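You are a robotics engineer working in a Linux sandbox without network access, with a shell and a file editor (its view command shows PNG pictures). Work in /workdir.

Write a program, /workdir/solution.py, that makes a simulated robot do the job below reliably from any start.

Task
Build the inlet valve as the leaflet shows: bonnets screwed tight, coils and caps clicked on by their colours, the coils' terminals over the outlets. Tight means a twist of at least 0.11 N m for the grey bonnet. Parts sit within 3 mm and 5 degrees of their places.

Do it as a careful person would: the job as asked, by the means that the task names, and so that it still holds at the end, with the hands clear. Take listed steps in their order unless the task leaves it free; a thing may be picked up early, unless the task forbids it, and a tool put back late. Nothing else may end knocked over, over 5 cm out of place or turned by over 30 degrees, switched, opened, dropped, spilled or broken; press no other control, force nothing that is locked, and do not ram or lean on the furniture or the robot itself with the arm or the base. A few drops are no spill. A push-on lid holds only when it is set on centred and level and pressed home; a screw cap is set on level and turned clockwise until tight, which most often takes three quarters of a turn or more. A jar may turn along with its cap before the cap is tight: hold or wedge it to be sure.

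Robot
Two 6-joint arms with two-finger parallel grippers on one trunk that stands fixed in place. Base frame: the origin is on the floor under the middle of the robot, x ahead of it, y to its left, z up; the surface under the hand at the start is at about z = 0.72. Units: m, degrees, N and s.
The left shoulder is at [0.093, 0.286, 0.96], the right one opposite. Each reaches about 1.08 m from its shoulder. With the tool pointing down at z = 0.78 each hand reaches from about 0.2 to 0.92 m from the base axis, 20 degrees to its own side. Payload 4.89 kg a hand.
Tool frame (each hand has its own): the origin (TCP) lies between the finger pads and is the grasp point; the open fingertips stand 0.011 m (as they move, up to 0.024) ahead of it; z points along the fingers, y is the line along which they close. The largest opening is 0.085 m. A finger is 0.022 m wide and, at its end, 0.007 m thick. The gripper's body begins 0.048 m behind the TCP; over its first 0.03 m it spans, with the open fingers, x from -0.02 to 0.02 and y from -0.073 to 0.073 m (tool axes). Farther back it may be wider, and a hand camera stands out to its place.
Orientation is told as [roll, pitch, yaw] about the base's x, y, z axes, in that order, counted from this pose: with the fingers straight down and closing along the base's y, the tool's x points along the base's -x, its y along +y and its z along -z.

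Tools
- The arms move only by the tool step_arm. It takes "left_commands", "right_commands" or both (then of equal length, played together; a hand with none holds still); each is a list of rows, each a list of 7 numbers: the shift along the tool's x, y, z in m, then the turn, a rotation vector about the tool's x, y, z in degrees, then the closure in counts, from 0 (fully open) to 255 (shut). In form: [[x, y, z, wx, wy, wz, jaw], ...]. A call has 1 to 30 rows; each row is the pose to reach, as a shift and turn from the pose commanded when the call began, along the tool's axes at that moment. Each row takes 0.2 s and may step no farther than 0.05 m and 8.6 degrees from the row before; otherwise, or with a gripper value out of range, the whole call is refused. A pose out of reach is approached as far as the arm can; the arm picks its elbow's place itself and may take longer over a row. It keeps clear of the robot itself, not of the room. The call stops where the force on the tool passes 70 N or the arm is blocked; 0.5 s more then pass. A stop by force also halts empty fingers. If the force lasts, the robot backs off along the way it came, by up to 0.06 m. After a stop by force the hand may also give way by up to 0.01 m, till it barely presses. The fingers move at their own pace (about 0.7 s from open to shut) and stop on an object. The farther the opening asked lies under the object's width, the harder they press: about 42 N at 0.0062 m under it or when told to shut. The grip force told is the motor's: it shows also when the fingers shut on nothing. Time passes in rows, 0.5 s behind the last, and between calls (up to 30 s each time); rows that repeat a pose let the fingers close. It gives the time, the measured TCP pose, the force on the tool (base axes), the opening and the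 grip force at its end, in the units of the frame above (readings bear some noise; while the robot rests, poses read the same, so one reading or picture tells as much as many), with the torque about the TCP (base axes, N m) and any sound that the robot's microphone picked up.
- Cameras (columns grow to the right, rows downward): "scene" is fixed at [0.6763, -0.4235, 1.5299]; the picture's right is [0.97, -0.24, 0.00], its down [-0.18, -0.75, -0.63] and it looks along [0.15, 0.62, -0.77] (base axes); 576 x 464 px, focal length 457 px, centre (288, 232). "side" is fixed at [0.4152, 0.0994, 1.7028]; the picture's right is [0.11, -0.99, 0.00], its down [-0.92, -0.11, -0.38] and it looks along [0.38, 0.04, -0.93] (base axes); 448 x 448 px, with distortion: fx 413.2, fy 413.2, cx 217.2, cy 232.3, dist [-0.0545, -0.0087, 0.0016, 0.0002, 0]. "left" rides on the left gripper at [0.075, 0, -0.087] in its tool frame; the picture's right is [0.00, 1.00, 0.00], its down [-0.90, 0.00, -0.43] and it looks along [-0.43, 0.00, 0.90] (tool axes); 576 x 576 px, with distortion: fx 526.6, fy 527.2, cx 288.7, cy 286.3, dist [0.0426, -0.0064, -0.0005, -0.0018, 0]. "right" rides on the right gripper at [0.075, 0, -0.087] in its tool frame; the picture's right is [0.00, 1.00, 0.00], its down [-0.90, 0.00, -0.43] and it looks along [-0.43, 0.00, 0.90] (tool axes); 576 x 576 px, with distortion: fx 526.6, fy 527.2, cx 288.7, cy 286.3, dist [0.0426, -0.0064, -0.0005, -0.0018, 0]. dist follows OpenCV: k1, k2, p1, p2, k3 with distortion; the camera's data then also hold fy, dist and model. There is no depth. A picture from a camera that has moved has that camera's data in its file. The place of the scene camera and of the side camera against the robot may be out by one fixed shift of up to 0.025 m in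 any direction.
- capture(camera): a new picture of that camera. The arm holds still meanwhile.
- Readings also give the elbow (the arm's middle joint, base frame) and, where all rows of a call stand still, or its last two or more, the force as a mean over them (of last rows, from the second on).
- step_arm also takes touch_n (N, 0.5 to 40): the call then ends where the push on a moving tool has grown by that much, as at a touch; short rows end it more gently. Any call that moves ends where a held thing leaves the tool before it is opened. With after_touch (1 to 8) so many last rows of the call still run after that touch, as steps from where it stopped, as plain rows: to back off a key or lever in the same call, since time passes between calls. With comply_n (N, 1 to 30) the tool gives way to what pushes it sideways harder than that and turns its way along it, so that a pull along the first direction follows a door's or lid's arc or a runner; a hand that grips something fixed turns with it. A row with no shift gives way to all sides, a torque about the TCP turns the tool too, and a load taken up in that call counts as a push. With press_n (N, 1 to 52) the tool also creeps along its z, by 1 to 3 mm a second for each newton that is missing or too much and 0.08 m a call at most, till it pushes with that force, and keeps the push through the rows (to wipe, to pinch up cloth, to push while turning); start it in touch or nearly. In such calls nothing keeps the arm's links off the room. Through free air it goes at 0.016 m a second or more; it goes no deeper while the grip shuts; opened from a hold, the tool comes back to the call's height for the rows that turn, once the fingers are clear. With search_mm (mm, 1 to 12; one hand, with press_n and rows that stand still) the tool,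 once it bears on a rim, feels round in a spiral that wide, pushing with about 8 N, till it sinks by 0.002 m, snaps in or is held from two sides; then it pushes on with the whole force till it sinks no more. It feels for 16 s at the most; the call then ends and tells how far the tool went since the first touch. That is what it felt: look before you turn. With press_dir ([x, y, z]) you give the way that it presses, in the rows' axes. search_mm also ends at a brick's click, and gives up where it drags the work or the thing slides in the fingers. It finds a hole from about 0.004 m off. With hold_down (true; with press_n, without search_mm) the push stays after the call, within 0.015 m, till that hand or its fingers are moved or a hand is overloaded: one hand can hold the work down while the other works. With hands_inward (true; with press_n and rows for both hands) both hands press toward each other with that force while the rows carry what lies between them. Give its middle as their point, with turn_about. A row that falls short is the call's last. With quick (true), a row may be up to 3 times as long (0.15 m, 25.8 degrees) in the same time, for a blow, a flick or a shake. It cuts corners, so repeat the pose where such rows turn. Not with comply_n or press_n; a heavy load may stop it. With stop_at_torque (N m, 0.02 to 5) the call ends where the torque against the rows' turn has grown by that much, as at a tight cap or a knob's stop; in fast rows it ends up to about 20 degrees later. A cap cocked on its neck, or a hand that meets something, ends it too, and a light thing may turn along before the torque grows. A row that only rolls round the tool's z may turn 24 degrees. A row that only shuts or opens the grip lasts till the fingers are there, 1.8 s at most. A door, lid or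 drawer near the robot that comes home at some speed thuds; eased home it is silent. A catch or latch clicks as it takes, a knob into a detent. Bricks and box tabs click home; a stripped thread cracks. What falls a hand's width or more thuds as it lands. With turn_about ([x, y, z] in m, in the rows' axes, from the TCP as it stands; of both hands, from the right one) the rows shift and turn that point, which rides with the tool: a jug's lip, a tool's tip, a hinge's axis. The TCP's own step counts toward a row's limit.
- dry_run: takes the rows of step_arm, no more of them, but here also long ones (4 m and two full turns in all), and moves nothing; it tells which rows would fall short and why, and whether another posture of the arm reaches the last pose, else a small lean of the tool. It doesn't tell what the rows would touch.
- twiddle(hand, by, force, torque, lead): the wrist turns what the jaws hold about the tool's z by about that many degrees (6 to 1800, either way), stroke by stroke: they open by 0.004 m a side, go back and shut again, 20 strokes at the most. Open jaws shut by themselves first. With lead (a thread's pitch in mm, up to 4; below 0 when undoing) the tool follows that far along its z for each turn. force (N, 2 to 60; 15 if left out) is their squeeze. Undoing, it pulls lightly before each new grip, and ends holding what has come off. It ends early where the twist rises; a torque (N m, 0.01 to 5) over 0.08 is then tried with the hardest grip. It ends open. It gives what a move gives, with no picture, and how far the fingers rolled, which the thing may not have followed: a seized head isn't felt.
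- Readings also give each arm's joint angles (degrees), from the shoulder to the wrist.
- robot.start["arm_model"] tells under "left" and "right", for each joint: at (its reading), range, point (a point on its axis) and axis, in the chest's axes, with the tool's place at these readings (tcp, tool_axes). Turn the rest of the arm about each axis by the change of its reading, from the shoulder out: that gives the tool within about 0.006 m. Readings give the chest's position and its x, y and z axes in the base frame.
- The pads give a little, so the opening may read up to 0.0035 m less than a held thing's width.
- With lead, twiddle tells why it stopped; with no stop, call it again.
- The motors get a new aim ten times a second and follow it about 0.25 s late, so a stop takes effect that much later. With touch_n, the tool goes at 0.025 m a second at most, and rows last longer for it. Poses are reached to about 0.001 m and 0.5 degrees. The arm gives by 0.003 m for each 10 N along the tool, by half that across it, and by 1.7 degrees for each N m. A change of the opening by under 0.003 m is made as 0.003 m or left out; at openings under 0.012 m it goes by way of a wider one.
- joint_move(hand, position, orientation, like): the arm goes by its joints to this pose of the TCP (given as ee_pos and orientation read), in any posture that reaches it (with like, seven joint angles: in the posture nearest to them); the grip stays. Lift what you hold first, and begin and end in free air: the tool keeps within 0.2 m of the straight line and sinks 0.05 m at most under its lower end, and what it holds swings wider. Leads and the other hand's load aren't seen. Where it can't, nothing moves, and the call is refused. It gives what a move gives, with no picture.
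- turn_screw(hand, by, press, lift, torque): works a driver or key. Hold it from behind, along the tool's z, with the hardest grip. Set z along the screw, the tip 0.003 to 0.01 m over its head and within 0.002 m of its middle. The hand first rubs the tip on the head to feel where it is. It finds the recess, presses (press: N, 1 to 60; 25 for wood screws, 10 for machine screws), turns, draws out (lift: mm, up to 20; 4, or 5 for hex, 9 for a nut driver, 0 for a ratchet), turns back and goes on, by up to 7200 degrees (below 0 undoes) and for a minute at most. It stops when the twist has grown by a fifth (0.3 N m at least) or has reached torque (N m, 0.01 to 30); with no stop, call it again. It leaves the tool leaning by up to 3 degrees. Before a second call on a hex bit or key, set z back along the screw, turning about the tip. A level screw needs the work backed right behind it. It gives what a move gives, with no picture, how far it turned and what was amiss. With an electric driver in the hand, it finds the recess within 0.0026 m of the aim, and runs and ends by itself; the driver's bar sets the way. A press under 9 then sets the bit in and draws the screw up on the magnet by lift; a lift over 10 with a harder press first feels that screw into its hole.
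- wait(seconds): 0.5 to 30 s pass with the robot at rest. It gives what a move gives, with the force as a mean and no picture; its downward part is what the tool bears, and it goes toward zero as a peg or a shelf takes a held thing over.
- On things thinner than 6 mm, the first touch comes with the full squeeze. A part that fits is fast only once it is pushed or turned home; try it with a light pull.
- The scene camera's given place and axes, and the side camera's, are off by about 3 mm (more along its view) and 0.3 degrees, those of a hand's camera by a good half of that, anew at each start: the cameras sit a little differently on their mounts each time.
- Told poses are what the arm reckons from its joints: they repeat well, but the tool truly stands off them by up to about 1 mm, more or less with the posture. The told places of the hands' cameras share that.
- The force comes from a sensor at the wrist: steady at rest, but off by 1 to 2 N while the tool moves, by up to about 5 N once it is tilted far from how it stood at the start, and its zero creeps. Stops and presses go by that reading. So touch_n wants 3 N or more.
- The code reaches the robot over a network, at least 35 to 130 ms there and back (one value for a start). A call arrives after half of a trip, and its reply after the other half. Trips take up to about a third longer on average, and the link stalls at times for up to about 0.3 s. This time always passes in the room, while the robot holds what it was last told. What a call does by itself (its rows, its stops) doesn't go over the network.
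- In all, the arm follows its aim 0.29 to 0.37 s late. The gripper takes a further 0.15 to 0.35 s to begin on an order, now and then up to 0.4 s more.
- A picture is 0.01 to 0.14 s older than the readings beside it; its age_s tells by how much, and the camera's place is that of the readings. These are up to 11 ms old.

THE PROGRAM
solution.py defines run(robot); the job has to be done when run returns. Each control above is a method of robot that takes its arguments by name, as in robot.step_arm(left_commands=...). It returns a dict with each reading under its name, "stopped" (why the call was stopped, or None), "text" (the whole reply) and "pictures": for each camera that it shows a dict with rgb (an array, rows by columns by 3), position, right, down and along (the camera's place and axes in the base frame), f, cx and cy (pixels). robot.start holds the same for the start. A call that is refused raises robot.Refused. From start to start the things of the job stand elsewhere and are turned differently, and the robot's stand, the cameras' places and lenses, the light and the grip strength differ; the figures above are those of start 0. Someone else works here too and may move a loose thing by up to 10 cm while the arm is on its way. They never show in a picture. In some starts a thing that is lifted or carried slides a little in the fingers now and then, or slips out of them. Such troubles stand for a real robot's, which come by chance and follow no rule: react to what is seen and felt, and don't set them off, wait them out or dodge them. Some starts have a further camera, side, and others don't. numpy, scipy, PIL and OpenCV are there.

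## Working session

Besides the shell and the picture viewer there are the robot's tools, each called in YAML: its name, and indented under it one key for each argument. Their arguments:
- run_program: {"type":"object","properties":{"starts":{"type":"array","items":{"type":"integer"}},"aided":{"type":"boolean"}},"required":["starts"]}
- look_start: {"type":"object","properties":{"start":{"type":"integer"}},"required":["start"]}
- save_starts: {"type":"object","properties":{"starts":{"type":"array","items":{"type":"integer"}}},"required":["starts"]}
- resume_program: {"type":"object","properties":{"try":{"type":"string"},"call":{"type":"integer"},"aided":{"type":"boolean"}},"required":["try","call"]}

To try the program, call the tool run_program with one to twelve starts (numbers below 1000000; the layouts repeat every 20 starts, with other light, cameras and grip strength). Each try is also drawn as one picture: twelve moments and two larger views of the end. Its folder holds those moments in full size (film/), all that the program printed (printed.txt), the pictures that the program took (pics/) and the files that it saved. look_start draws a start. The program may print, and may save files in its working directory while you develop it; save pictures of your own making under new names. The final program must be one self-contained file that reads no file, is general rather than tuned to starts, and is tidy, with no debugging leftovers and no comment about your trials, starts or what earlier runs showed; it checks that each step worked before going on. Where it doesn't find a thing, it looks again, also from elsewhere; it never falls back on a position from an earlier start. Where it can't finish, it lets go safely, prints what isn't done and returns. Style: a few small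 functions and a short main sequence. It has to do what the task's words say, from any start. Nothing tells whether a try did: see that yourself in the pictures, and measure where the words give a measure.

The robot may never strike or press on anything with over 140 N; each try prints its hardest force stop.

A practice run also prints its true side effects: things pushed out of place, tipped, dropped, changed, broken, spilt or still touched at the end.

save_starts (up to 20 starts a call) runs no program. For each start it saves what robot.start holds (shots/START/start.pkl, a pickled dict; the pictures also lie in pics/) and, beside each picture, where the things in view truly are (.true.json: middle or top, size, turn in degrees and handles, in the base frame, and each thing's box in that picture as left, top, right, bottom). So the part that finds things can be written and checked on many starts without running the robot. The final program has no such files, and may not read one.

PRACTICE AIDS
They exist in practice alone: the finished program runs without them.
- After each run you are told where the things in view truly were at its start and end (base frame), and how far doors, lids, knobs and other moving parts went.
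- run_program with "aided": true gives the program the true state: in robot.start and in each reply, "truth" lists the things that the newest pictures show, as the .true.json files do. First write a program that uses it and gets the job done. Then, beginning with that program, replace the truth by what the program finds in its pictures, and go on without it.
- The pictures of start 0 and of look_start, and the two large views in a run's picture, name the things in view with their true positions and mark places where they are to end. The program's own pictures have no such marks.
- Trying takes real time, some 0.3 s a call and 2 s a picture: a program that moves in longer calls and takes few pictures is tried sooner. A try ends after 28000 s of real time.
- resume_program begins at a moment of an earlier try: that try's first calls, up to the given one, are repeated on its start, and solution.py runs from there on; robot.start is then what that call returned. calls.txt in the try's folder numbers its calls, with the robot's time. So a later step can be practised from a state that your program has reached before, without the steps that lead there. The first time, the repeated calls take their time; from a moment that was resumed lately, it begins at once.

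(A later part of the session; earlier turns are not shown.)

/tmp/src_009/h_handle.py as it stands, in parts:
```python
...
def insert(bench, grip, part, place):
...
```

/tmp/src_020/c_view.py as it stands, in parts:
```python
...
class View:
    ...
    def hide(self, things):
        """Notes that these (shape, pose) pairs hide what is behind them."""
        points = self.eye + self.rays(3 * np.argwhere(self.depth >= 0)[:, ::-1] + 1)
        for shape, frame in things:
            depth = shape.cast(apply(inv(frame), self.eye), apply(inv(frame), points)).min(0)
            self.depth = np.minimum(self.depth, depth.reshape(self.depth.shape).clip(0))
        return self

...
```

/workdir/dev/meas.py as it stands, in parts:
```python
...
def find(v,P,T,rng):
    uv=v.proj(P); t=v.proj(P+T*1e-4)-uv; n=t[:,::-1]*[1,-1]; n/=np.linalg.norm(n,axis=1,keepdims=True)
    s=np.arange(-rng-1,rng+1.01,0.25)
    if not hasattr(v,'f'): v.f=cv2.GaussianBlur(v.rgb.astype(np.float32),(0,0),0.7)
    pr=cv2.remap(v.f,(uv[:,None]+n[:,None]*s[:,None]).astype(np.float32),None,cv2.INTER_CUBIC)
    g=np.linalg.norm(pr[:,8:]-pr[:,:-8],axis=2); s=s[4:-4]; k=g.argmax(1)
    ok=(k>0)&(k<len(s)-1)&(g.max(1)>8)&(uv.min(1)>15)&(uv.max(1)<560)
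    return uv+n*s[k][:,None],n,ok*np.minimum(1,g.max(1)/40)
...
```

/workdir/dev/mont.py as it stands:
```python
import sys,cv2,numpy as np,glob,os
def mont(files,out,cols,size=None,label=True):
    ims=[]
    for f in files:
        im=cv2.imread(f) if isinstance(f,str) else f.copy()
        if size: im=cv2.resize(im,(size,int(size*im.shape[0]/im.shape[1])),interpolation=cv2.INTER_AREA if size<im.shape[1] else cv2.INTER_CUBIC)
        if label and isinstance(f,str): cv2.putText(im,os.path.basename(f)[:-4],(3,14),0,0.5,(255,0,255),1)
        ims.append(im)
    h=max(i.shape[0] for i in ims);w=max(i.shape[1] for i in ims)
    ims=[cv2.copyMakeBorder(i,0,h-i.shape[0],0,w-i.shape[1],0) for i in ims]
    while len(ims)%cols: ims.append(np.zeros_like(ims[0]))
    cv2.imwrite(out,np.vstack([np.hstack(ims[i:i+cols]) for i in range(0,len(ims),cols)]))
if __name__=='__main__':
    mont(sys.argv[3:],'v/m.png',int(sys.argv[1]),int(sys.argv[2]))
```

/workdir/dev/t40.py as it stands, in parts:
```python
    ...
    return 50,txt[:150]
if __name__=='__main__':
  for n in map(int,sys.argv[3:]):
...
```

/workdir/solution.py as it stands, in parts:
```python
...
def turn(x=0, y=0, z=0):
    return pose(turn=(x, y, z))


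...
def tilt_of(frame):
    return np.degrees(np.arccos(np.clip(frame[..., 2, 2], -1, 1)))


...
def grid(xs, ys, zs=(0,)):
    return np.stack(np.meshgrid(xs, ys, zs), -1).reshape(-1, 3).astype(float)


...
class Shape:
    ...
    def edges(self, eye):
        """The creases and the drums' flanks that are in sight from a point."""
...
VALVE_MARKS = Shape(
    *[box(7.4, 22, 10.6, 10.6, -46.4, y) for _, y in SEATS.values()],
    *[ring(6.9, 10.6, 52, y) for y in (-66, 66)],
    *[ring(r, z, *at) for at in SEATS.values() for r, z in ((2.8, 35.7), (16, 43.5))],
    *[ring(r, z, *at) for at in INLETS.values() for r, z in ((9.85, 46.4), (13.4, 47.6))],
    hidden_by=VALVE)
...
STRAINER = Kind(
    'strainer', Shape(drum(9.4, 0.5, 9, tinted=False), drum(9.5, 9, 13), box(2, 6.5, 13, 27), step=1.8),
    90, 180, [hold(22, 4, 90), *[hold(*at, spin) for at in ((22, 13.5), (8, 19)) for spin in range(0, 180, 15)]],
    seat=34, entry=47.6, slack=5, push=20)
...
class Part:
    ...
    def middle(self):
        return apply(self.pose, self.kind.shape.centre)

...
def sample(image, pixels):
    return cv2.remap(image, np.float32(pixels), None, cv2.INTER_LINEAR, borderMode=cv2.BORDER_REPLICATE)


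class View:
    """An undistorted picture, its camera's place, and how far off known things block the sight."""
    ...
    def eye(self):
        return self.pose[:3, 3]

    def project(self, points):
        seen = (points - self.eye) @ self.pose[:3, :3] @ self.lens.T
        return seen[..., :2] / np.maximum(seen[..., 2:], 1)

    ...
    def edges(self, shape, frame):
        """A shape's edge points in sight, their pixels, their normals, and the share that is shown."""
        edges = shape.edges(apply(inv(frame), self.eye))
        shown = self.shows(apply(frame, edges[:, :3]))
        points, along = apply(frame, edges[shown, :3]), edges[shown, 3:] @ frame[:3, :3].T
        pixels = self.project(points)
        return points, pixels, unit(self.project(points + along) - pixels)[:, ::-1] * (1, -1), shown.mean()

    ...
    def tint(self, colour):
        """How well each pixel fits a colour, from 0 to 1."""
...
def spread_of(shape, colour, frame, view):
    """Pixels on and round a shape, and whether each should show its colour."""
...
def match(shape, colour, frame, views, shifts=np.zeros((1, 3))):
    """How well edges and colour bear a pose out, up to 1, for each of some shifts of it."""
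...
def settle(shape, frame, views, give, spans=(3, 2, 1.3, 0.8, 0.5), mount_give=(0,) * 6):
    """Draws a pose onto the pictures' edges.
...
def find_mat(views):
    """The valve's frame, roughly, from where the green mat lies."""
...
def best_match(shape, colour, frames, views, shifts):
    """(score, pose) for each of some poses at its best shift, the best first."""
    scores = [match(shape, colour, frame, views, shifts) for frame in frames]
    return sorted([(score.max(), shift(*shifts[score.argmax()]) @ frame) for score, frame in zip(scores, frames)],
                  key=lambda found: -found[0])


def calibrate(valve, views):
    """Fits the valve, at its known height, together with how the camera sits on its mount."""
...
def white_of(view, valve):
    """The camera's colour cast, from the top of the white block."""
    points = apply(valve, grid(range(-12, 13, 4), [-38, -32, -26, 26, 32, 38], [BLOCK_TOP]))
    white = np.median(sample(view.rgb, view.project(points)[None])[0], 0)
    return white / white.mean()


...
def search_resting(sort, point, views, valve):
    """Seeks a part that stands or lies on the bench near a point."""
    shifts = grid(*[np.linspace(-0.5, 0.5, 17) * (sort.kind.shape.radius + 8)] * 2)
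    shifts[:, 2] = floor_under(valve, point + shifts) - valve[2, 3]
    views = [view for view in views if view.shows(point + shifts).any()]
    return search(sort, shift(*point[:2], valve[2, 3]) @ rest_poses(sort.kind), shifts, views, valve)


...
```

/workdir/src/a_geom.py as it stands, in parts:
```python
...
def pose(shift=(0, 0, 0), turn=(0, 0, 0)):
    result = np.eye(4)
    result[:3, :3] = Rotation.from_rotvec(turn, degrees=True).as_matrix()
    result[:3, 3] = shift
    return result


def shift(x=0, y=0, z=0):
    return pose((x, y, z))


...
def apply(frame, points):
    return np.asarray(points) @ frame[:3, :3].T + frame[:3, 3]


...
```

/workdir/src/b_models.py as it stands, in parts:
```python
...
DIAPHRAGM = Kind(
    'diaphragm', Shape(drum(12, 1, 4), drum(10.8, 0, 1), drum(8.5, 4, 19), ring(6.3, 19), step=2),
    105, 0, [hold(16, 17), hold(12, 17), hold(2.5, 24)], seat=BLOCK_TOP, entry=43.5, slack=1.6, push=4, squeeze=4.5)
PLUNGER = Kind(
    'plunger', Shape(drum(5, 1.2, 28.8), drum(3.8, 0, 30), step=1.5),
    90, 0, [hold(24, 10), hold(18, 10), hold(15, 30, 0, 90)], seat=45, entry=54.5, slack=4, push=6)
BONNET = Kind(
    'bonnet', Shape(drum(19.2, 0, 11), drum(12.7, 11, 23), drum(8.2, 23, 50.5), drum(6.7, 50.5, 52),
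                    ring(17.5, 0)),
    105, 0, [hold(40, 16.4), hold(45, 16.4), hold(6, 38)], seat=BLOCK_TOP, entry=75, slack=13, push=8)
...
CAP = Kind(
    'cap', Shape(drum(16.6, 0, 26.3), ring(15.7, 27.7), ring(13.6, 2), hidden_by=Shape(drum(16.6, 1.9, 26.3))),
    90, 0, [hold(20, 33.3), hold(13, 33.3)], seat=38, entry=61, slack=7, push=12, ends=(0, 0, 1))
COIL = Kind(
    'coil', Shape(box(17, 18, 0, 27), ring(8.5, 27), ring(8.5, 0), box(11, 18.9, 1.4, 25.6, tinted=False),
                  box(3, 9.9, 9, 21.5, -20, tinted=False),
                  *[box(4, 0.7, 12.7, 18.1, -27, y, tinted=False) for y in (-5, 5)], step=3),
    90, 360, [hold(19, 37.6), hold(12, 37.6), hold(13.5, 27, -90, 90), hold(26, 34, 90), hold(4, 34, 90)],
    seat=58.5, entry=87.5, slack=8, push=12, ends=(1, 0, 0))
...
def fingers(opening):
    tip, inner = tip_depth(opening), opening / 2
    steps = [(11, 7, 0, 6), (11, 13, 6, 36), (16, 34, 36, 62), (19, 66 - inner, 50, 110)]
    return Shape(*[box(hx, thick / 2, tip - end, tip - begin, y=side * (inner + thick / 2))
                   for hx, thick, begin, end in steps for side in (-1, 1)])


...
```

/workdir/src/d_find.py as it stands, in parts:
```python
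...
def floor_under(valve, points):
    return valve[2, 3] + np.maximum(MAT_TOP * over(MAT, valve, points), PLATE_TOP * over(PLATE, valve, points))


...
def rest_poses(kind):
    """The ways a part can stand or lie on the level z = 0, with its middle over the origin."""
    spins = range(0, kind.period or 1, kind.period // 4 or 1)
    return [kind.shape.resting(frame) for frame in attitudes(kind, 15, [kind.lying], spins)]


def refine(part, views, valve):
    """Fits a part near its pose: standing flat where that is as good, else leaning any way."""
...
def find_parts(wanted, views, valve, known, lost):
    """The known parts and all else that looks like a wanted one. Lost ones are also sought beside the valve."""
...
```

resume_program:
  try: "026_start158"
  call: 455
  aided: true

```text
start 158: the program ran to its end; ended at 1319 s after 11 calls; force stops 0; side effects: none; picture: runs/028_start158/film.png
truly, at the start (base frame, m): black diaphragm middle [0.764, 0.133, 0.737], turned 17.0 degrees; steel plunger middle [0.652, 0.128, 0.735], turned -18.0 degrees; black diaphragm middle [0.756, 0.188, 0.737], turned -44.0 degrees; steel plunger middle [0.895, 0.366, 0.735], turned 2.0 degrees; black diaphragm middle [0.669, 0.359, 0.729], turned 130.0 degrees; steel plunger middle [0.737, 0.286, 0.743], turned 99.0 degrees; orange inlet strainer middle [0.695, -0.211, 0.729], turned 84.0 degrees; orange inlet strainer middle [0.597, -0.204, 0.733], turned -111.0 degrees; grey bonnet middle [0.939, 0.083, 0.742], turned 139.0 degrees; red coil middle [0.877, -0.337, 0.74], turned 161.0 degrees; grey bonnet middle [0.888, 0.212, 0.754], turned -90.0 degrees; yellow coil middle [0.891, -0.142, 0.741], turned -90.0 degrees; grey bonnet middle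 [0.819, 0.307, 0.742], turned -40.0 degrees; blue coil middle [0.958, -0.19, 0.741], turned -112.0 degrees; red inlet cap middle [0.791, -0.273, 0.742], turned 149.0 degrees; blue inlet cap middle [0.758, -0.134, 0.742], turned 69.0 degrees
truly, at the end (base frame, m): black diaphragm middle [0.791, -0.064, 0.765], turned 78.0 degrees; steel plunger middle [0.792, 0.064, 0.78], turned 102.0 degrees; black diaphragm middle [0.792, 0.0, 0.765], turned -164.0 degrees; steel plunger middle [0.792, -0.064, 0.78], turned 92.0 degrees; black diaphragm middle [0.791, 0.064, 0.765], turned -123.0 degrees; steel plunger middle [0.792, 0.0, 0.78], turned -171.0 degrees; orange inlet strainer middle [0.843, -0.032, 0.767], turned -90.0 degrees; orange inlet strainer middle [0.843, 0.032, 0.767], turned 90.0 degrees; grey bonnet middle [0.791, -0.064, 0.782], turned -101.0 degrees; red coil middle [0.784, 0.064, 0.793], turned -90.0 degrees; grey bonnet middle [0.791, 0.064, 0.782], turned 21.0 degrees; yellow coil middle [0.577, -0.041, 0.733], turned -5.0 degrees; grey bonnet middle [0.791, 0.0, 0.782], turned -171.0 degrees; blue coil middle [0.959, -0.19, 0.741], turned -112.0 degrees; red inlet cap middle [0.843, 0.032, 0.772], turned -165.0 degrees; blue inlet cap middle [0.843, -0.032, 0.772], turned -157.0 degrees
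gripped [580.6  17.6 748.1] 37.4 45.0 [-1.2  1.6 -3.3] None (array([-9.4,  0.6, 15.4]), 90)
5 [580.7  17.1 753. ] 37.4 44.6 [-1.6  1.5 -3.9] None (array([-9.2,  0.5, 15. ]), 90)
10 [580.5  17.2 763.1] 37.4 44.4 [-1.9  0.9 -4.4] None (array([-9.2,  0.7, 15.1]), 90)
30 [580.8  17.4 793.3] 30.2 1.6 [-2.1  1.4 -4.1] None (array([ 1.2, -2.2, 83.2]), 1)
60 [580.7  17.  794. ] 27.4 0.1 [-2.   0.8 -3.6] stopped in row 1 (right hand): the held thing left the tool; the commanded pose is now the measured one (array([ 2.7, -3.2, 84.1]), 0)
40 [580.8  17.3 834.5] 27.4 0.1 [-1.6  1.4 -3.7] None (array([ 31.1,  -3.5, 112.9]), 0)
```

```bash
cd /workdir && cp dev/keep/solution_025.py solution.py && cmp solution.py runs/026_start158/solution.py && cmp solution.py runs/025_start140/solution.py && echo restored && python3 - <<'E'
import glob,os,sys
sys.path.insert(0,'dev')
def pics(d):
    P=[f for f in sorted(glob.glob(d+'/pics/*.png'),key=lambda f:int(os.path.basename(f).split('_')[0])) if not os.path.basename(f).startswith('000_')]
    C=[l.split() for l in open(d+'/calls.txt') if 'capture' in l]
    return {int(c[0]):p for c,p in zip(C,P)}
from mont import mont
out=[]
for s in (152,157):
    d=f'runs/026_start{s}'
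    seq=''.join(l.split()[3][0] for l in open(d+'/calls.txt'))
    i=seq.find('scscscscscsc',90)
    m=pics(d); ks=sorted(m)
    before=[k for k in ks if k<=i][-4:]; after=[k for k in ks if k>i][:8]
    print(s,i,seq[i-14:i+40],before,after)
    out+=[m[k] for k in before+after]
mont(out,'v/m2.png',6,290)
E
```

```text
restored
152 294 sssssscscscscsscscscscscscscsscscscscscscscscscsscscss [287, 289, 291, 293] [296, 298, 300, 302, 304, 306, 308, 311]
157 301 scscscscscssssscscscscscscsscscscscscscsccscsccscsscsc [291, 293, 295, 297] [303, 305, 307, 309, 311, 313, 316, 318]
```

View /workdir/v/m2.png

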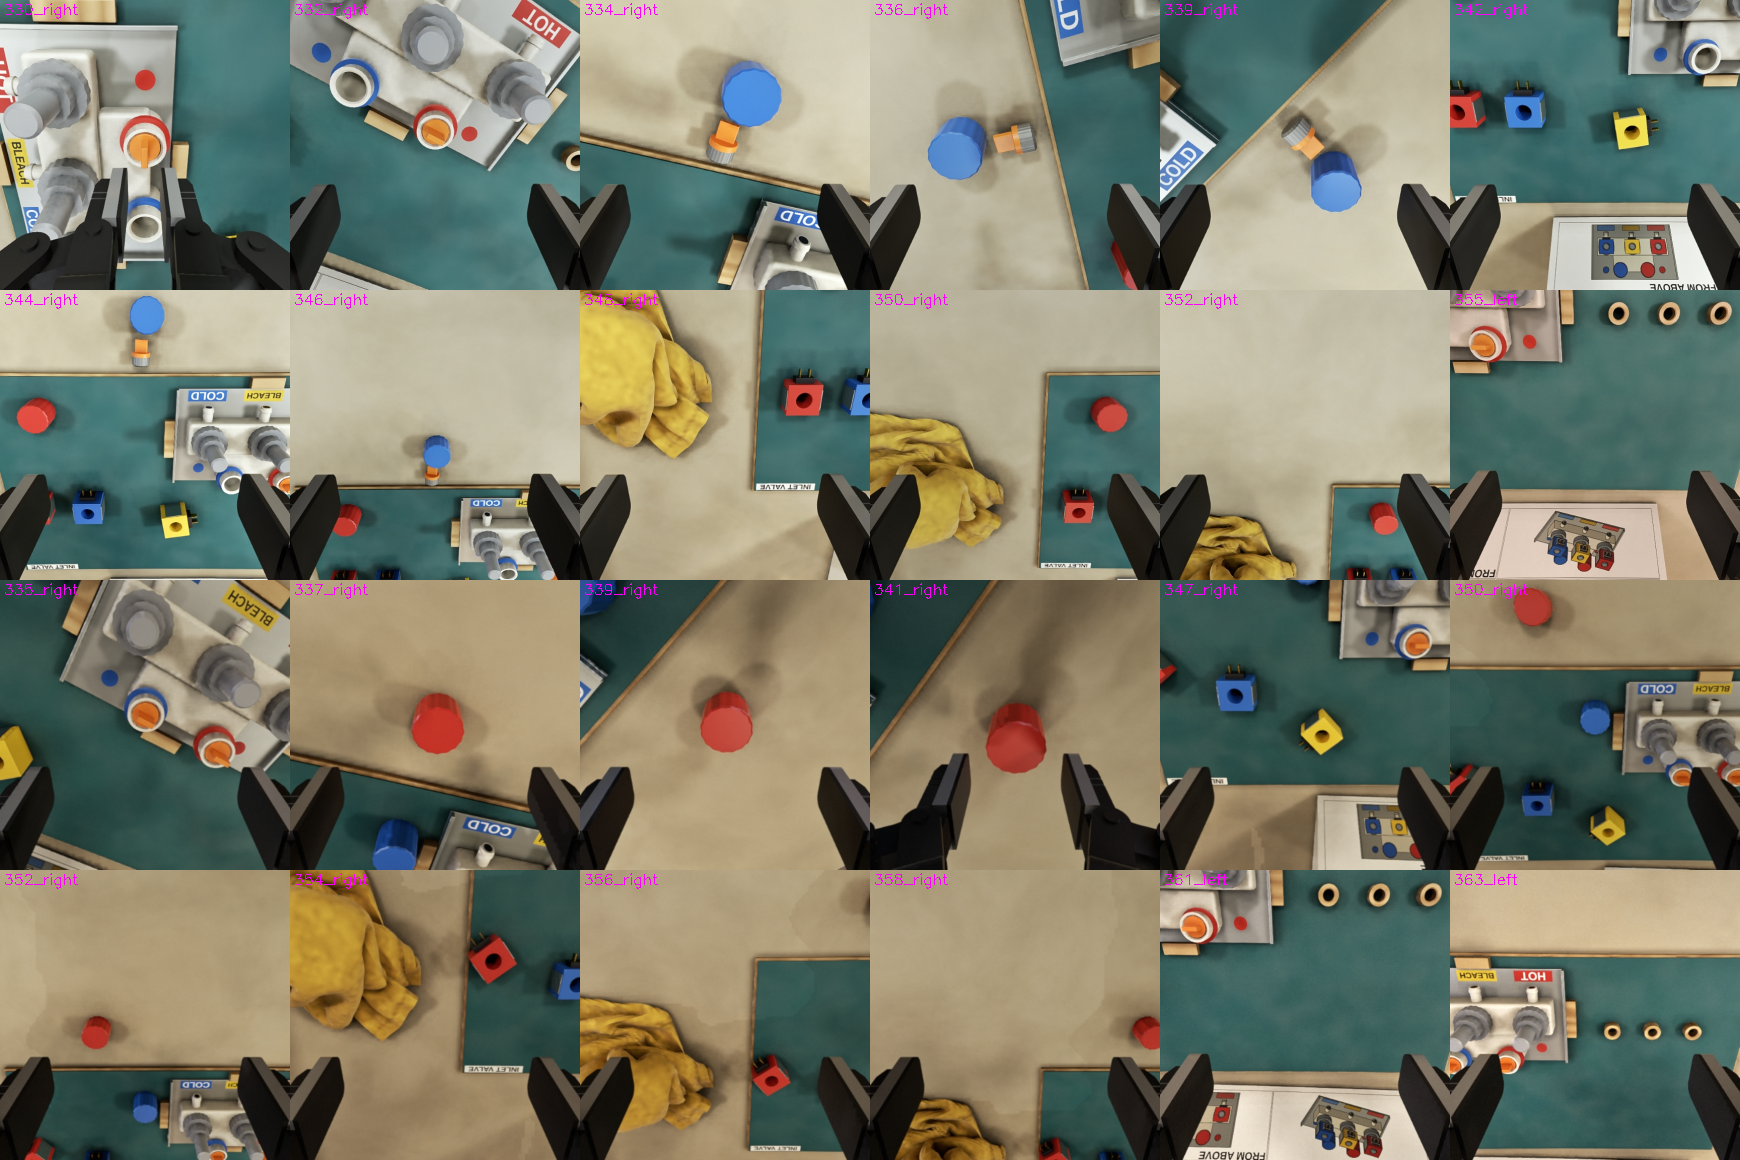

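```bash
cd /workdir && cat dev/lib.py | head -60 && cat > dev/t43.py <<'E'
import sys,glob,os,json,time
sys.path.insert(0,'/workdir')
from solution import *
from PIL import Image
def load(f):
    d=json.load(open(f[:-4]+'.json')); d['rgb']=np.array(Image.open(f).convert('RGB')); return d
def files(d):
    return [f for f in sorted(glob.glob(d+'/pics/*.png'),key=lambda f:int(os.path.basename(f).split('_')[0]))]
def cal(d,side):
    F=files(d)
    valve=find_mat([View(load(f)) for f in F if os.path.basename(f).startswith('000_')])
    F=[f for f in F if side in os.path.basename(f) and not os.path.basename(f).startswith('000_')][:4]
    views=[View(load(f)) for f in F]
    _,valve=best_match(VALVE_MARKS,None,[valve@turn(z=a) for a in range(-8,9,2)],views[:1],grid(*[range(-40,41,2)]*2))[0]
    valve=settle(VALVE_MARKS,valve,views[:1],(5,5,3,0,0,3)); white=white_of(views[0],valve); valve[2,3]=720
    valve=calibrate(valve,views)
    return valve,views[0].mount,white
if __name__=='__main__':
    d='/workdir/runs/026_start152'
    valve,mount,white=cal(d,'right'); print(valve[:3,3],white)
    views=[View(load(f'{d}/pics/{n}_right.png'),mount,white) for n in (334,336,339)]
    sort=Part(STRAINER,'orange',np.eye(4))
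    for pair in ((0,1),(0,2),(1,2)):
        vs=[views[i] for i in pair]
        for p in search_resting(sort,np.array([647,-141,735.]),vs,valve):
            print(pair,p.middle.round(1),round(tilt_of(p.pose)),round(p.score,2),[(round(match(p.kind.shape,None,p.pose,[v])[0],2),round(2*match(p.kind.shape,'orange',p.pose,[v])[0]-match(p.kind.shape,None,p.pose,[v])[0],2)) for v in vs])
    ims=[]
    for v in views:
        c=v.project(p.middle).astype(int); sl=np.s_[c[1]-70:c[1]+70,c[0]-70:c[0]+70]
        a=cv2.resize(np.uint8(v.rgb[sl].clip(0,255))[...,::-1],None,fx=3,fy=3,interpolation=cv2.INTER_CUBIC)
        for q in v.edges(p.kind.shape,p.pose)[1]: cv2.circle(a,tuple(((q-c+70.5)*3).astype(int).tolist()),1,(255,0,255),-1)
        t=cv2.resize(np.uint8(255*v.tint('orange')[sl]),None,fx=3,fy=3)
        ims.append(np.vstack([a,np.dstack([t]*3)]))
        px,ins=spread_of(p.kind.shape,'orange',p.pose,v)
        hsv=sample(cv2.cvtColor(v.rgb/np.float32(v.white)+4,cv2.COLOR_RGB2HSV),px[None])[0]
        print('in',np.percentile(hsv[ins],[15,50,85],axis=0).round(2).T.tolist(),'out',np.percentile(hsv[~ins],[15,50,85],axis=0).round(2).T.tolist())
    cv2.imwrite('/workdir/v/m3.png',np.hstack(ims))
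E
python3 dev/t43.py
```

```text
from util import *
import glob as _g
for _f in sorted(_g.glob('/workdir/src/[a-h]_*.py')): exec(open(_f).read())
np.set_printoptions(precision=2, suppress=True, linewidth=170)
RUNS = {int(d.split('start')[1]): d for d in _g.glob('/workdir/runs/00[67]_start*') if os.path.exists(d+'/data.pkl')}
def data(s): return pickle.load(open(RUNS[s]+'/data.pkl','rb'))
def draw(view, items, scale=1, crop=None):
    im = np.clip(view.rgb,0,255).astype(np.uint8)[:,:,::-1]
    im = cv2.resize(im, None, fx=scale, fy=scale, interpolation=cv2.INTER_CUBIC)
    for it in items:
        shape, frame = it[:2]; col = it[2] if len(it)>2 else (255,0,255)
        _, px, _, _ = view.edges(shape, frame)
        for p in px:
            q=((p+0.5)*scale-0.5).round().astype(int)
            if 0<=q[0]<im.shape[1] and 0<=q[1]<im.shape[0]: im[q[1],q[0]]=col
            if scale>1.5: cv2.circle(im,tuple(int(a) for a in q),1,col,-1)
    if crop is not None:
        c=(view.project(crop[0])*scale).astype(int); r=crop[1]
        im=cv2.copyMakeBorder(im,r,r,r,r,0); c=np.clip(c,0,[im.shape[1]-2*r,im.shape[0]-2*r]); im=im[c[1]:c[1]+2*r,c[0]:c[0]+2*r]
    return np.ascontiguousarray(im)
CAL=pickle.load(open('/workdir/dev/cal.pkl','rb'))
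KINDS={k.name:k for k in (DIAPHRAGM,PLUNGER,BONNET,STRAINER,CAP,COIL)}
def views_of(s,want='survey'):
    log,_=data(s); o=[]
    for tag,sd,pic,tool,w in log:
        if (isinstance(tag,dict) if want=='close' else tag==want):
            m,f,wh=CAL[s,sd]; v=View(pic,m,wh).hide([(fingers(w),tool)]); v.side=sd; v.tag=tag; o.append(v)
    return o
def true_part(t):
    w=t['name'].split(); k=KINDS[w[-1]]; c=1000*np.array(t['centre'])
    f=shift(*c)@turn(z=t['yaw']+90)@turn(y=-t['tilt'] if t['tilt']>60 else 0)@shift(7 if k is COIL else 0,0,-k.shape.height/2)
    return Part(k,w[0],f)
[740.26210125  -1.56081862 720.        ] [1.0102993 1.0149733 0.9747272]Traceback (most recent call last):
  File "/workdir/dev/t43.py", line 29, in <module>
    c=v.project(p.middle).astype(int); sl=np.s_[c[1]-70:c[1]+70,c[0]-70:c[0]+70]
                ^
NameError: name 'p' is not defined. Did you mean: 'np'?
```

View /workdir/v/m3.png

```text
The path /workdir/v/m3.png does not exist. Please provide a valid path.
```

```bash
cd /workdir && cat > dev/t44.py <<'E'
import sys; sys.path.insert(0,'/workdir/dev')
from t43 import *
d='/workdir/runs/026_start152'
valve,mount,white=cal(d,'right')
views=[View(load(f'{d}/pics/{n}_right.png'),mount,white) for n in (334,336,339)]
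point=np.array([647,-141,735.]); k=STRAINER
shifts = grid(*[np.linspace(-0.5, 0.5, 17) * (k.shape.radius + 8)] * 2)
for pair in ((0,1),(0,2),(1,2),(0,1,2)):
    vs=[views[i] for i in pair]
    found=best_match(k.shape,'orange',shift(*point[:2],720)@rest_poses(k),vs,shifts)
    p=refine(Part(k,'orange',found[0][1]),vs,valve)
    print(pair,round(found[0][0],2),p.middle.round(1),round(tilt_of(p.pose)),round(p.score,2),[(round(float(match(p.kind.shape,None,p.pose,[v])[0]),2),round(float(2*match(p.kind.shape,'orange',p.pose,[v])[0]-match(p.kind.shape,None,p.pose,[v])[0]),2)) for v in vs])
ims=[]
for v in views:
    c=v.project(p.middle).astype(int); sl=np.s_[c[1]-70:c[1]+70,c[0]-70:c[0]+70]
    a=cv2.resize(np.uint8(v.rgb[sl].clip(0,255))[...,::-1],None,fx=3,fy=3,interpolation=cv2.INTER_CUBIC)
    for q in v.edges(p.kind.shape,p.pose)[1]: cv2.circle(a,tuple(((q-c+70.5)*3).astype(int).tolist()),1,(255,0,255),-1)
    t=cv2.resize(np.uint8(255*v.tint('orange')[sl]),None,fx=3,fy=3)
    ims.append(np.vstack([a,np.dstack([t]*3)]))
    px,ins=spread_of(p.kind.shape,'orange',p.pose,v)
    hsv=sample(cv2.cvtColor(v.rgb/np.float32(v.white)+4,cv2.COLOR_RGB2HSV),px[None])[0]
    print('in',np.percentile(hsv[ins],[15,50,85],axis=0).round(2).T.tolist(),'out',np.percentile(hsv[~ins],[15,50,85],axis=0).round(2).T.tolist())
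cv2.imwrite('/workdir/v/m3.png',np.hstack(ims))
E
python3 dev/t44.py
```

```text
(0, 1) 0.27 [ 645.9 -141.6  729.7] 89 0.43 [(0.66, 0.38), (0.51, 0.09)]
(0, 2) 0.28 [ 646.8 -141.6  729.4] 93 0.46 [(0.44, 0.37), (0.48, 0.13)]
(1, 2) 0.17 [ 646.9 -141.7  729.4] 94 0.36 [(0.47, 0.13), (0.53, 0.14)]
(0, 1, 2) 0.22 [ 646.8 -141.6  729.4] 94 0.4 [(0.49, 0.37), (0.42, 0.14), (0.42, 0.14)]
in [[23.6, 31.17, 33.71], [0.65, 0.71, 0.8], [211.01, 242.84, 248.94]] out [[33.6, 37.72, 214.62], [0.03, 0.23, 0.51], [112.01, 156.94, 187.93]]
in [[26.11, 28.46, 30.99], [0.44, 0.48, 0.65], [199.15, 212.57, 219.7]] out [[35.3, 38.33, 189.39], [0.02, 0.2, 0.26], [98.69, 135.11, 161.28]]
in [[28.8, 31.4, 32.4], [0.5, 0.53, 0.57], [222.71, 234.97, 240.21]] out [[34.94, 37.79, 214.71], [0.04, 0.2, 0.28], [93.51, 136.33, 176.49]]
```

View /workdir/v/m3.png

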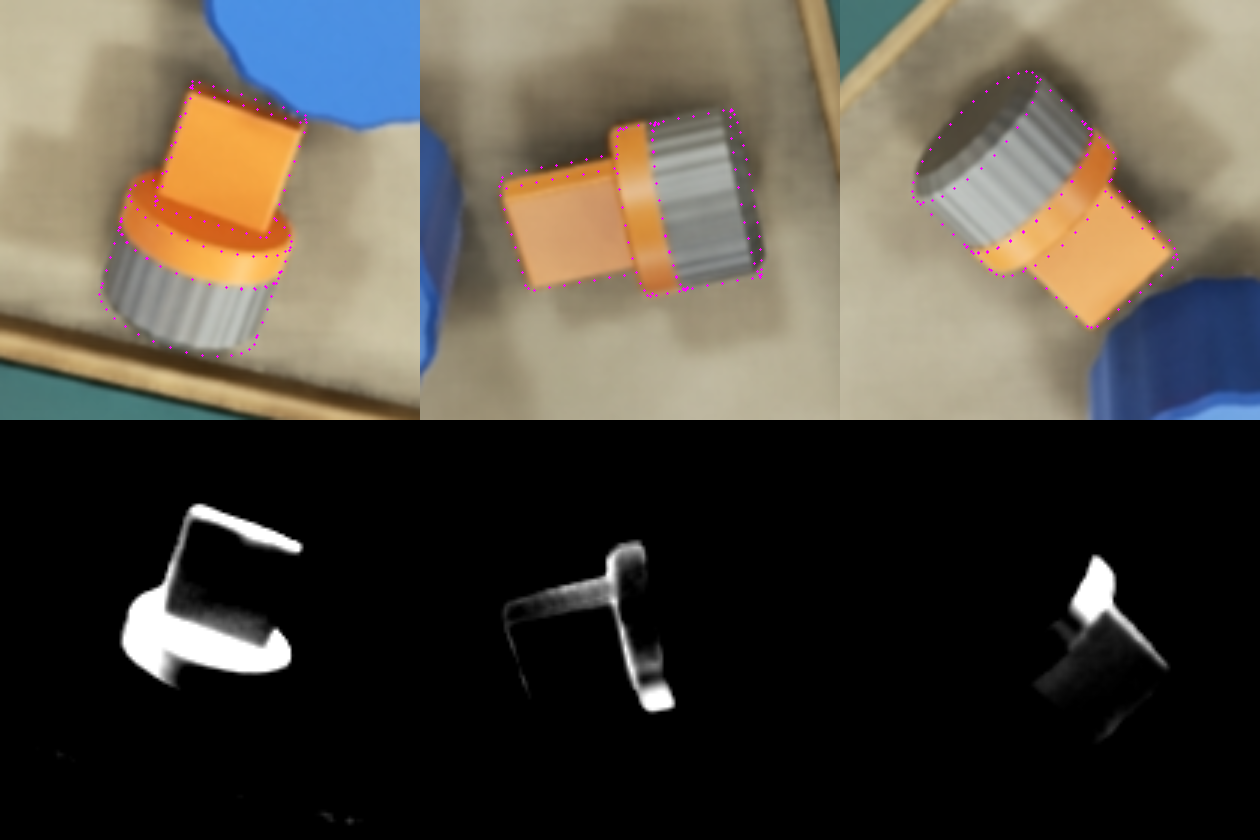

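```bash
cd /workdir && ls runs/026_start152/pics | head -14; ls shots | tr '\n' ' '; nproc; cat dev/util.py | head -30; cat runs/026_start152/pics/334_right.json; diff <(cat src/[a-h]_*.py | grep -v '#dbg') solution.py && echo src-in-sync
```

```text
000_left.json
000_left.png
000_right.json
000_right.png
000_scene.json
000_scene.png
000_side.json
000_side.png
004_left.json
004_left.png
006_left.json
006_left.png
009_left.json
009_left.png
0 1 10 11 12 13 14 15 16 17 18 19 2 3 4 5 6 7 8 9 2
import json,glob,os,sys,pickle,numpy as np,cv2
sys.path.insert(0,'/workdir/dev')
from mont import mont
from scipy.spatial.transform import Rotation as Rot
np.set_printoptions(precision=4,suppress=True,linewidth=170)
def load(f):
    d=json.load(open(f[:-4]+'.json'))
    d={k:(np.array(v) if isinstance(v,list) else v) for k,v in d.items()}
    d['rgb']=cv2.imread(f)[:,:,::-1].copy(); return d
class V:
    def __init__(s,p):
        s.K=np.array([[p['f'],0,p['cx']],[0,p.get('fy',p['f']),p['cy']],[0,0,1]])
        s.rgb=cv2.undistort(p['rgb'],s.K,np.array(p.get('dist',np.zeros(5)),float))
        s.R0=Rot.from_matrix(np.c_[p['right'],p['down'],p['along']]).as_matrix(); s.p0=np.array(p['position']); s.cal(np.zeros(6))
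    def cal(s,c):
        s.p=s.p0+s.R0@c[:3]; s.R=s.R0@Rot.from_rotvec(c[3:6]).as_matrix(); return s
    def proj(s,P):
        q=(np.asarray(P)-s.p)@s.R@s.K.T; return q[...,:2]/q[...,2:]
    def ray(s,uv):
        uv=np.asarray(uv,float); d=np.concatenate([uv,np.ones(uv.shape[:-1]+(1,))],-1)@np.linalg.inv(s.K).T@s.R.T; return d/np.linalg.norm(d,axis=-1,keepdims=True)
    def hit(s,uv,z):
        d=s.ray(uv); return s.p+d*((z-s.p[2])/d[...,2:])
    def ortho(s,x0,x1,y0,y1,z,res):
        X,Y=np.meshgrid(np.arange(x1,x0,-res),np.arange(y1,y0,-res),indexing='ij')
        uv=s.proj(np.stack([X,Y,X*0+z],-1)).astype(np.float32)
        return cv2.remap(s.rgb,uv,None,cv2.INTER_CUBIC)
def truth(s):
    th={}
    for f in glob.glob(f'/workdir/shots/{s%20}/pics/*.true.json'):
        for t in json.load(open(f))['things']: th[(t['name'],tuple(t['centre']))]=t
{"position": [0.5749, -0.1621, 0.8939], "right": [-0.2583, 0.966, 0.0004], "down": [0.8731, 0.2333, 0.4282], "along": [0.4135, 0.1109, -0.9037], "f": 526.6, "cx": 288.7, "cy": 286.3, "fy": 527.2, "dist": [0.0426, -0.0064, -0.0005, -0.0018, 0], "model": "radial", "age_s": 0.038}src-in-sync
```

save_starts:
  starts: [140,141,142,143,144,145,146,147,148,149,150,151,152,153,154,155,156,157,158,159]

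```text
shots/140: start.pkl, pics/000_scene.true.json, pics/000_right.true.json, pics/000_left.true.json, pics/000_side.true.json
shots/141: start.pkl, pics/000_scene.true.json, pics/000_right.true.json, pics/000_left.true.json, pics/000_side.true.json
shots/142: start.pkl, pics/000_scene.true.json, pics/000_right.true.json, pics/000_left.true.json, pics/000_side.true.json
shots/143: start.pkl, pics/000_scene.true.json, pics/000_right.true.json, pics/000_left.true.json, pics/000_side.true.json
shots/144: start.pkl, pics/000_scene.true.json, pics/000_right.true.json, pics/000_left.true.json, pics/000_side.true.json
shots/145: start.pkl, pics/000_scene.true.json, pics/000_right.true.json, pics/000_left.true.json, pics/000_side.true.json
shots/146: start.pkl, pics/000_scene.true.json, pics/000_right.true.json, pics/000_left.true.json, pics/000_side.true.json
shots/147: start.pkl, pics/000_scene.true.json, pics/000_right.true.json, pics/000_left.true.json, pics/000_side.true.json
shots/148: start.pkl, pics/000_scene.true.json, pics/000_right.true.json, pics/000_left.true.json, pics/000_side.true.json
shots/149: start.pkl, pics/000_scene.true.json, pics/000_right.true.json, pics/000_left.true.json, pics/000_side.true.json
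shots/150: start.pkl, pics/000_scene.true.json, pics/000_right.true.json, pics/000_left.true.json, pics/000_side.true.json
shots/151: start.pkl, pics/000_scene.true.json, pics/000_right.true.json, pics/000_left.true.json, pics/000_side.true.json
shots/152: start.pkl, pics/000_scene.true.json, pics/000_right.true.json, pics/000_left.true.json, pics/000_side.true.json
shots/153: start.pkl, pics/000_scene.true.json, pics/000_right.true.json, pics/000_left.true.json, pics/000_side.true.json
shots/154: start.pkl, pics/000_scene.true.json, pics/000_right.true.json, pics/000_left.true.json, pics/000_side.true.json
shots/155: start.pkl, pics/000_scene.true.json, pics/000_right.true.json, pics/000_left.true.json, pics/000_side.true.json
shots/156: start.pkl, pics/000_scene.true.json, pics/000_right.true.json, pics/000_left.true.json, pics/000_side.true.json
shots/157: start.pkl, pics/000_scene.true.json, pics/000_right.true.json, pics/000_left.true.json, pics/000_side.true.json
shots/158: start.pkl, pics/000_scene.true.json, pics/000_right.true.json, pics/000_left.true.json, pics/000_side.true.json
shots/159: start.pkl, pics/000_scene.true.json, pics/000_right.true.json, pics/000_left.true.json, pics/000_side.true.json
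```

```bash
cd /workdir && cat > dev/t45.py <<'E'
import os
os.environ['OMP_NUM_THREADS']=os.environ['OPENBLAS_NUM_THREADS']='1'
import sys,pickle; sys.path.insert(0,'/workdir/dev')
from t43 import *
from multiprocessing import Pool
cv2.setNumThreads(1)
KINDS={k.name:k for k in (DIAPHRAGM,PLUNGER,BONNET,STRAINER,CAP,COIL)}
def truth(s):
    th={}
    for f in glob.glob(f'/workdir/shots/{s}/pics/*.true.json'):
        for t in json.load(open(f))['things']:
            if t['name'].split()[-1] in KINDS: th[(t['name'],tuple(t['centre']))]=t
    return list(th.values())
CAM=np.eye(4); CAM[:3,:3]=Rotation.from_matrix(np.c_[[0,1,0],[-0.9037,0,-0.4282],[-0.4282,0,0.9037]]).as_matrix(); CAM[:3,3]=75,0,-87
def tool_of(f):
    j=json.load(open(f[:-4]+'.json')); c=pose(1000*np.array(j['position'])); c[:3,:3]=np.c_[j['right'],j['down'],j['along']]
    return c@inv(CAM)
def one(s):
    d=glob.glob(f'/workdir/runs/02[56]_start{s}')[0]
    C={sd:cal(d,sd) for sd in ('left','right')}
    F=[f for f in files(d) if not os.path.basename(f).startswith('000_')]
    aims=[apply(tool_of(f),(0,0,75)) for f in F]; out=[]
    for t in truth(s):
        c=1000*np.array(t['centre']); w=t['name'].split(); k=KINDS[w[-1]]
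        idx=[i for i in range(20,len(F)-1) if norm(aims[i]-c)<14 and norm(aims[i+1]-c)<14]
        if not idx: out.append(dict(s=s,name=t['name'],files=None)); continue
        fs=F[idx[0]:idx[0]+2]; sd=fs[0].split('_')[-1][:-4]; valve,mount,white=C[sd]
        vs=[View(load(f),mount,white).hide([(fingers(85),tool_of(f))]) for f in fs]
        shifts = grid(*[np.linspace(-0.5, 0.5, 17) * (k.shape.radius + 8)] * 2); shifts[:,2]=floor_under(valve,c+shifts)-720
        ps=search_resting(Part(k,w[0],np.eye(4)),c,vs,valve) or [refine(Part(k,w[0],best_match(k.shape,w[0],shift(*c[:2],720)@rest_poses(k),vs,shifts)[0][1]),vs,valve)]
        p=ps[0]
        out.append(dict(s=s,name=t['name'],kind=k.name,colour=w[0],files=fs,side=sd,pose=p.pose,score=p.score,truth=t))
    return s,C,out
if __name__=='__main__':
    R=Pool(2).map(one,range(140,160),1)
    pickle.dump(R,open('/workdir/dev/close26.pkl','wb'))
    from collections import defaultdict
    by=defaultdict(list)
    for s,C,o in R:
        for e in o:
            if e['files']: by[e['name']].append((round(float(e['score']),2),s))
            else: print('no close views',s,e['name'])
    for n,l in sorted(by.items()): print(n,len(l),'median',np.median([a for a,_ in l]),sorted(l)[:7])
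E
time python3 dev/t45.py
```

```text
no close views 140 steel plunger
black diaphragm 60 median 0.85 [(0.34, 144), (0.65, 148), (0.76, 142), (0.77, 144), (0.77, 147), (0.78, 155), (0.79, 147)]
blue coil 20 median 0.89 [(0.85, 145), (0.85, 154), (0.86, 150), (0.86, 151), (0.86, 158), (0.87, 156), (0.87, 159)]
blue inlet cap 20 median 0.875 [(0.84, 142), (0.84, 151), (0.86, 155), (0.86, 157), (0.87, 140), (0.87, 144), (0.87, 148)]
grey bonnet 60 median 0.8 [(0.03, 153), (0.42, 147), (0.67, 152), (0.68, 151), (0.7, 140), (0.73, 149), (0.74, 142)]
orange inlet strainer 40 median 0.81 [(0.43, 152), (0.58, 158), (0.63, 159), (0.68, 144), (0.69, 150), (0.7, 147), (0.7, 151)]
red coil 20 median 0.91 [(0.81, 159), (0.85, 156), (0.86, 147), (0.86, 155), (0.87, 158), (0.88, 144), (0.89, 150)]
red inlet cap 20 median 0.89 [(0.83, 153), (0.85, 148), (0.86, 159), (0.87, 155), (0.87, 156), (0.88, 145), (0.88, 147)]
steel plunger 59 median 0.76 [(0.63, 147), (0.63, 152), (0.67, 145), (0.67, 148), (0.68, 150), (0.68, 158), (0.69, 158)]
yellow coil 20 median 0.86 [(0.82, 155), (0.82, 157), (0.83, 140), (0.84, 149), (0.84, 156), (0.85, 141), (0.85, 143)]
real	2m50.251s
user	5m26.671s
sys	0m2.537s
```

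```bash
cd /workdir && cat > dev/t46.py <<'E'
import sys,pickle; sys.path.insert(0,'/workdir/dev')
from t45 import *
R=pickle.load(open('/workdir/dev/close26.pkl','rb'))
def views(C,e):
    valve,mount,white=C[e['side']]
    return [View(load(f),mount,white).hide([(fingers(85),tool_of(f))]) for f in e['files']]
if __name__=='__main__':
  ims=[]
  for s,C,o in R:
    for e in o:
        if e['files'] and e['score']<0.635 and e['kind']!='plunger':
            k=KINDS[e['kind']]
            for v in views(C,e):
                c=v.project(apply(e['pose'],k.shape.centre)).astype(int); sl=np.s_[c[1]-130:c[1]+130,c[0]-130:c[0]+130]
                a=np.ascontiguousarray(np.uint8(v.rgb[sl].clip(0,255))[...,::-1])
                for q in v.edges(k.shape,e['pose'])[1]: cv2.circle(a,tuple((q-c+130.5).astype(int).tolist()),1,(255,0,255),-1)
                cv2.putText(a,f"{s} {e['kind']} {e['score']:.2f}",(3,14),0,0.5,(0,255,255),1); ims.append(a)
  while len(ims)%6: ims.append(0*ims[0])
  cv2.imwrite('/workdir/v/m4.png',np.vstack([np.hstack(ims[i:i+6]) for i in range(0,len(ims),6)]))
E
python3 dev/t46.py
```

```text
(no output)
```

View /workdir/v/m4.png

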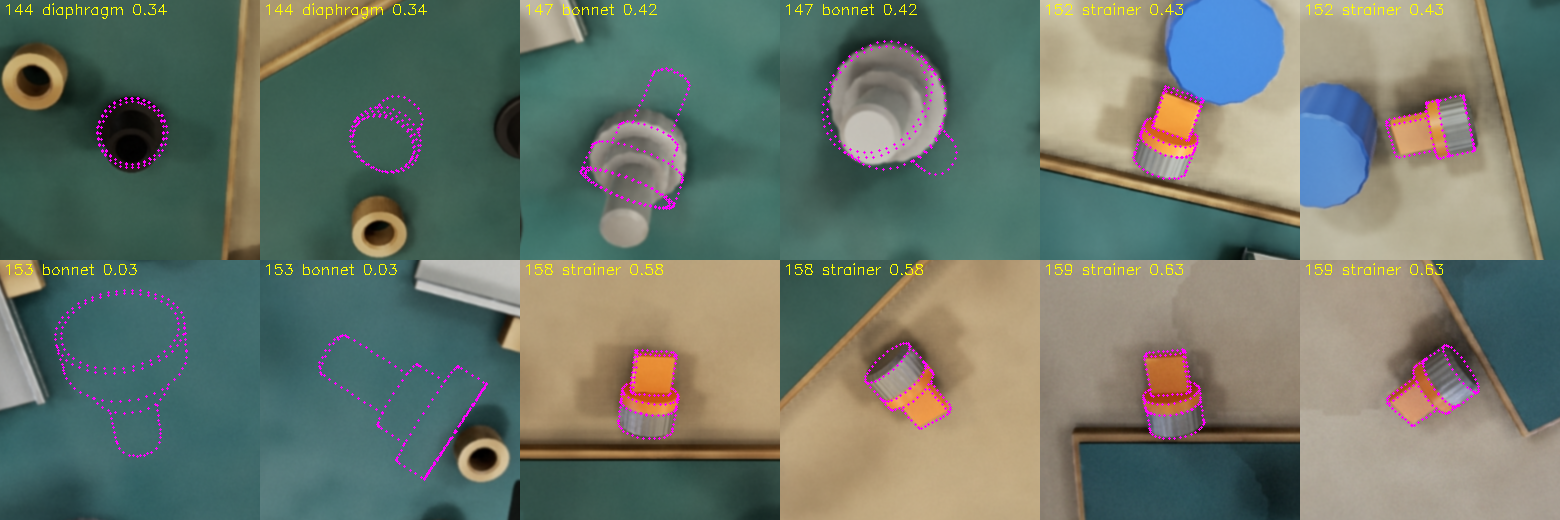

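```bash
cd /workdir && cat > dev/t47.py <<'E'
import sys,pickle; sys.path.insert(0,'/workdir/dev')
from t46 import *
for s,C,o in R:
    for e in o:
        if e['files'] and s==147 and e['kind']=='bonnet' and e['score']<0.6:
            print(e['truth'],e['files']); vs=views(C,e); valve=C[e['side']][0]; k=BONNET; c=1000*np.array(e['truth']['centre'])
            print(C[e['side']][2])
            for p in find_parts([Part(k,'grey',np.eye(4))],vs,valve,[],set()): print('found',p.middle.round(),tilt_of(p.pose),p.score)
            f=shift(*c[:2],727.7)
            for v in vs:
                sh=grid(*[range(-25,26)]*2); m=match(k.shape,'grey',f,[v],sh); print(m.max(),sh[m.argmax()],match(k.shape,None,f,[v]),match(k.shape,'grey',f,[v]))
            F=files(os.path.dirname(os.path.dirname(e['files'][0]))); i=F.index(e['files'][0])
            ims=[cv2.resize(cv2.imread(f),(300,300)) for f in F[i-1:i+5]]
            t=[cv2.resize(np.uint8(255*np.dstack([View(load(f),*C[e['side']][1:]).tint('grey')]*3)),(300,300)) for f in F[i-1:i+5]]
            cv2.imwrite('/workdir/v/m5.png',np.vstack([np.hstack(ims),np.hstack(t)]))
E
python3 dev/t47.py
cat > dev/t48.py <<'E'
import sys,pickle; sys.path.insert(0,'/workdir/dev')
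from t46 import *
IN,OUT=[],[]
rng=np.random.default_rng(0)
for s,C,o in R:
    st=[e for e in o if e['files'] and e['kind']=='strainer']
    d=os.path.dirname(os.path.dirname(st[0]['files'][0]))
    F=[f for f in files(d) if not os.path.basename(f).startswith('000_')][8:20]+[f for e in st for f in e['files']]
    for n,f in enumerate(F):
        sd=f.split('_')[-1][:-4]; v=View(load(f),*C[sd][1:]).hide([(fingers(85),tool_of(f))])
        hsv=cv2.cvtColor(v.rgb/np.float32(v.white)+4,cv2.COLOR_RGB2HSV); free=np.ones(hsv.shape[:2],np.uint8)
        for e in st:
            c=v.project(apply(e['pose'],STRAINER.shape.centre))
            if abs(c).max()<2000: cv2.circle(free,tuple(c.astype(int).tolist()),70,0,-1)
            if (n<12 or f in e['files']) and v.edges(STRAINER.shape,e['pose'])[3]>0.9:
                px,ins=spread_of(STRAINER.shape,'orange',e['pose'],v)
                m=np.zeros(hsv.shape[:2],np.uint8); cv2.fillConvexPoly(m,cv2.convexHull(np.int32(px[ins])),1)
                a=sample(hsv,px[ins][None])[0]; IN.append(np.c_[a,0*a[:,0]+s,0*a[:,0]+(n>=12)])
        if n<12:
            a=hsv[free>0]; a=a[(a[:,0]>8)&(a[:,0]<42)&(a[:,1]>0.3)]; a=a[rng.random(len(a))<0.1]; OUT.append(np.c_[a,0*a[:,0]+s])
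IN,OUT=np.vstack(IN),np.vstack(OUT); print(IN.shape,OUT.shape)
pickle.dump((IN,OUT),open('/workdir/dev/orange.pkl','wb'))
ims=[]
for lo,hi in ((0,100),(100,150),(150,180),(180,205),(205,225),(225,400)):
    def H(a):
        a=a[(a[:,2]>=lo)&(a[:,2]<hi)]; h=np.histogram2d(a[:,1],a[:,0],[np.linspace(0.3,1,71),np.linspace(8,43,71)])[0][::-1]
        return np.uint8(255*np.clip(np.log1p(h)/6,0,1))
    im=cv2.resize(np.dstack([H(OUT),H(OUT)//2+H(IN[IN[:,4]>0])//2,H(IN[IN[:,4]>0])]),None,fx=6,fy=6,interpolation=0)
    for h in range(10,43,5): cv2.putText(im,str(h),((h-8)*12-8,415),0,0.4,(255,255,255)); im[:,(h-8)*12]|=60
    for t in range(4,10): cv2.putText(im,str(t/10),(0,int((10-t)*60)),0,0.4,(255,255,255)); im[(10-t)*60]|=60
    cv2.putText(im,f'light {lo}-{hi}',(150,14),0,0.5,(255,255,255)); ims.append(im)
cv2.imwrite('/workdir/v/m6.png',np.vstack([np.hstack(ims[:3]),np.hstack(ims[3:])]))
E
python3 dev/t48.py
```

```text
{'name': 'grey bonnet', 'centre': [0.882, 0.14, 0.754], 'size': [0.039, 0.037, 0.052], 'yaw': -90.0, 'tilt': 0, 'foot_top_z': [0.728, 0.78], 'box': [158, 389, 202, 450]} ['/workdir/runs/025_start147/pics/203_left.png', '/workdir/runs/025_start147/pics/205_left.png']
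[1.0277097  1.0261885  0.94610184]
found [917. 103. 754.] 0.0 0.8002821681896575
found [889. 212. 754.] 0.0 0.7554964690975218
0.2463253554113844 [ 23. -25.   0.] [-0.00883162] [-0.05632232]
0.12862145097425562 [ 25. -25.   0.] [0.01536606] [0.00167127]
(16714, 5) (448364, 4)
```

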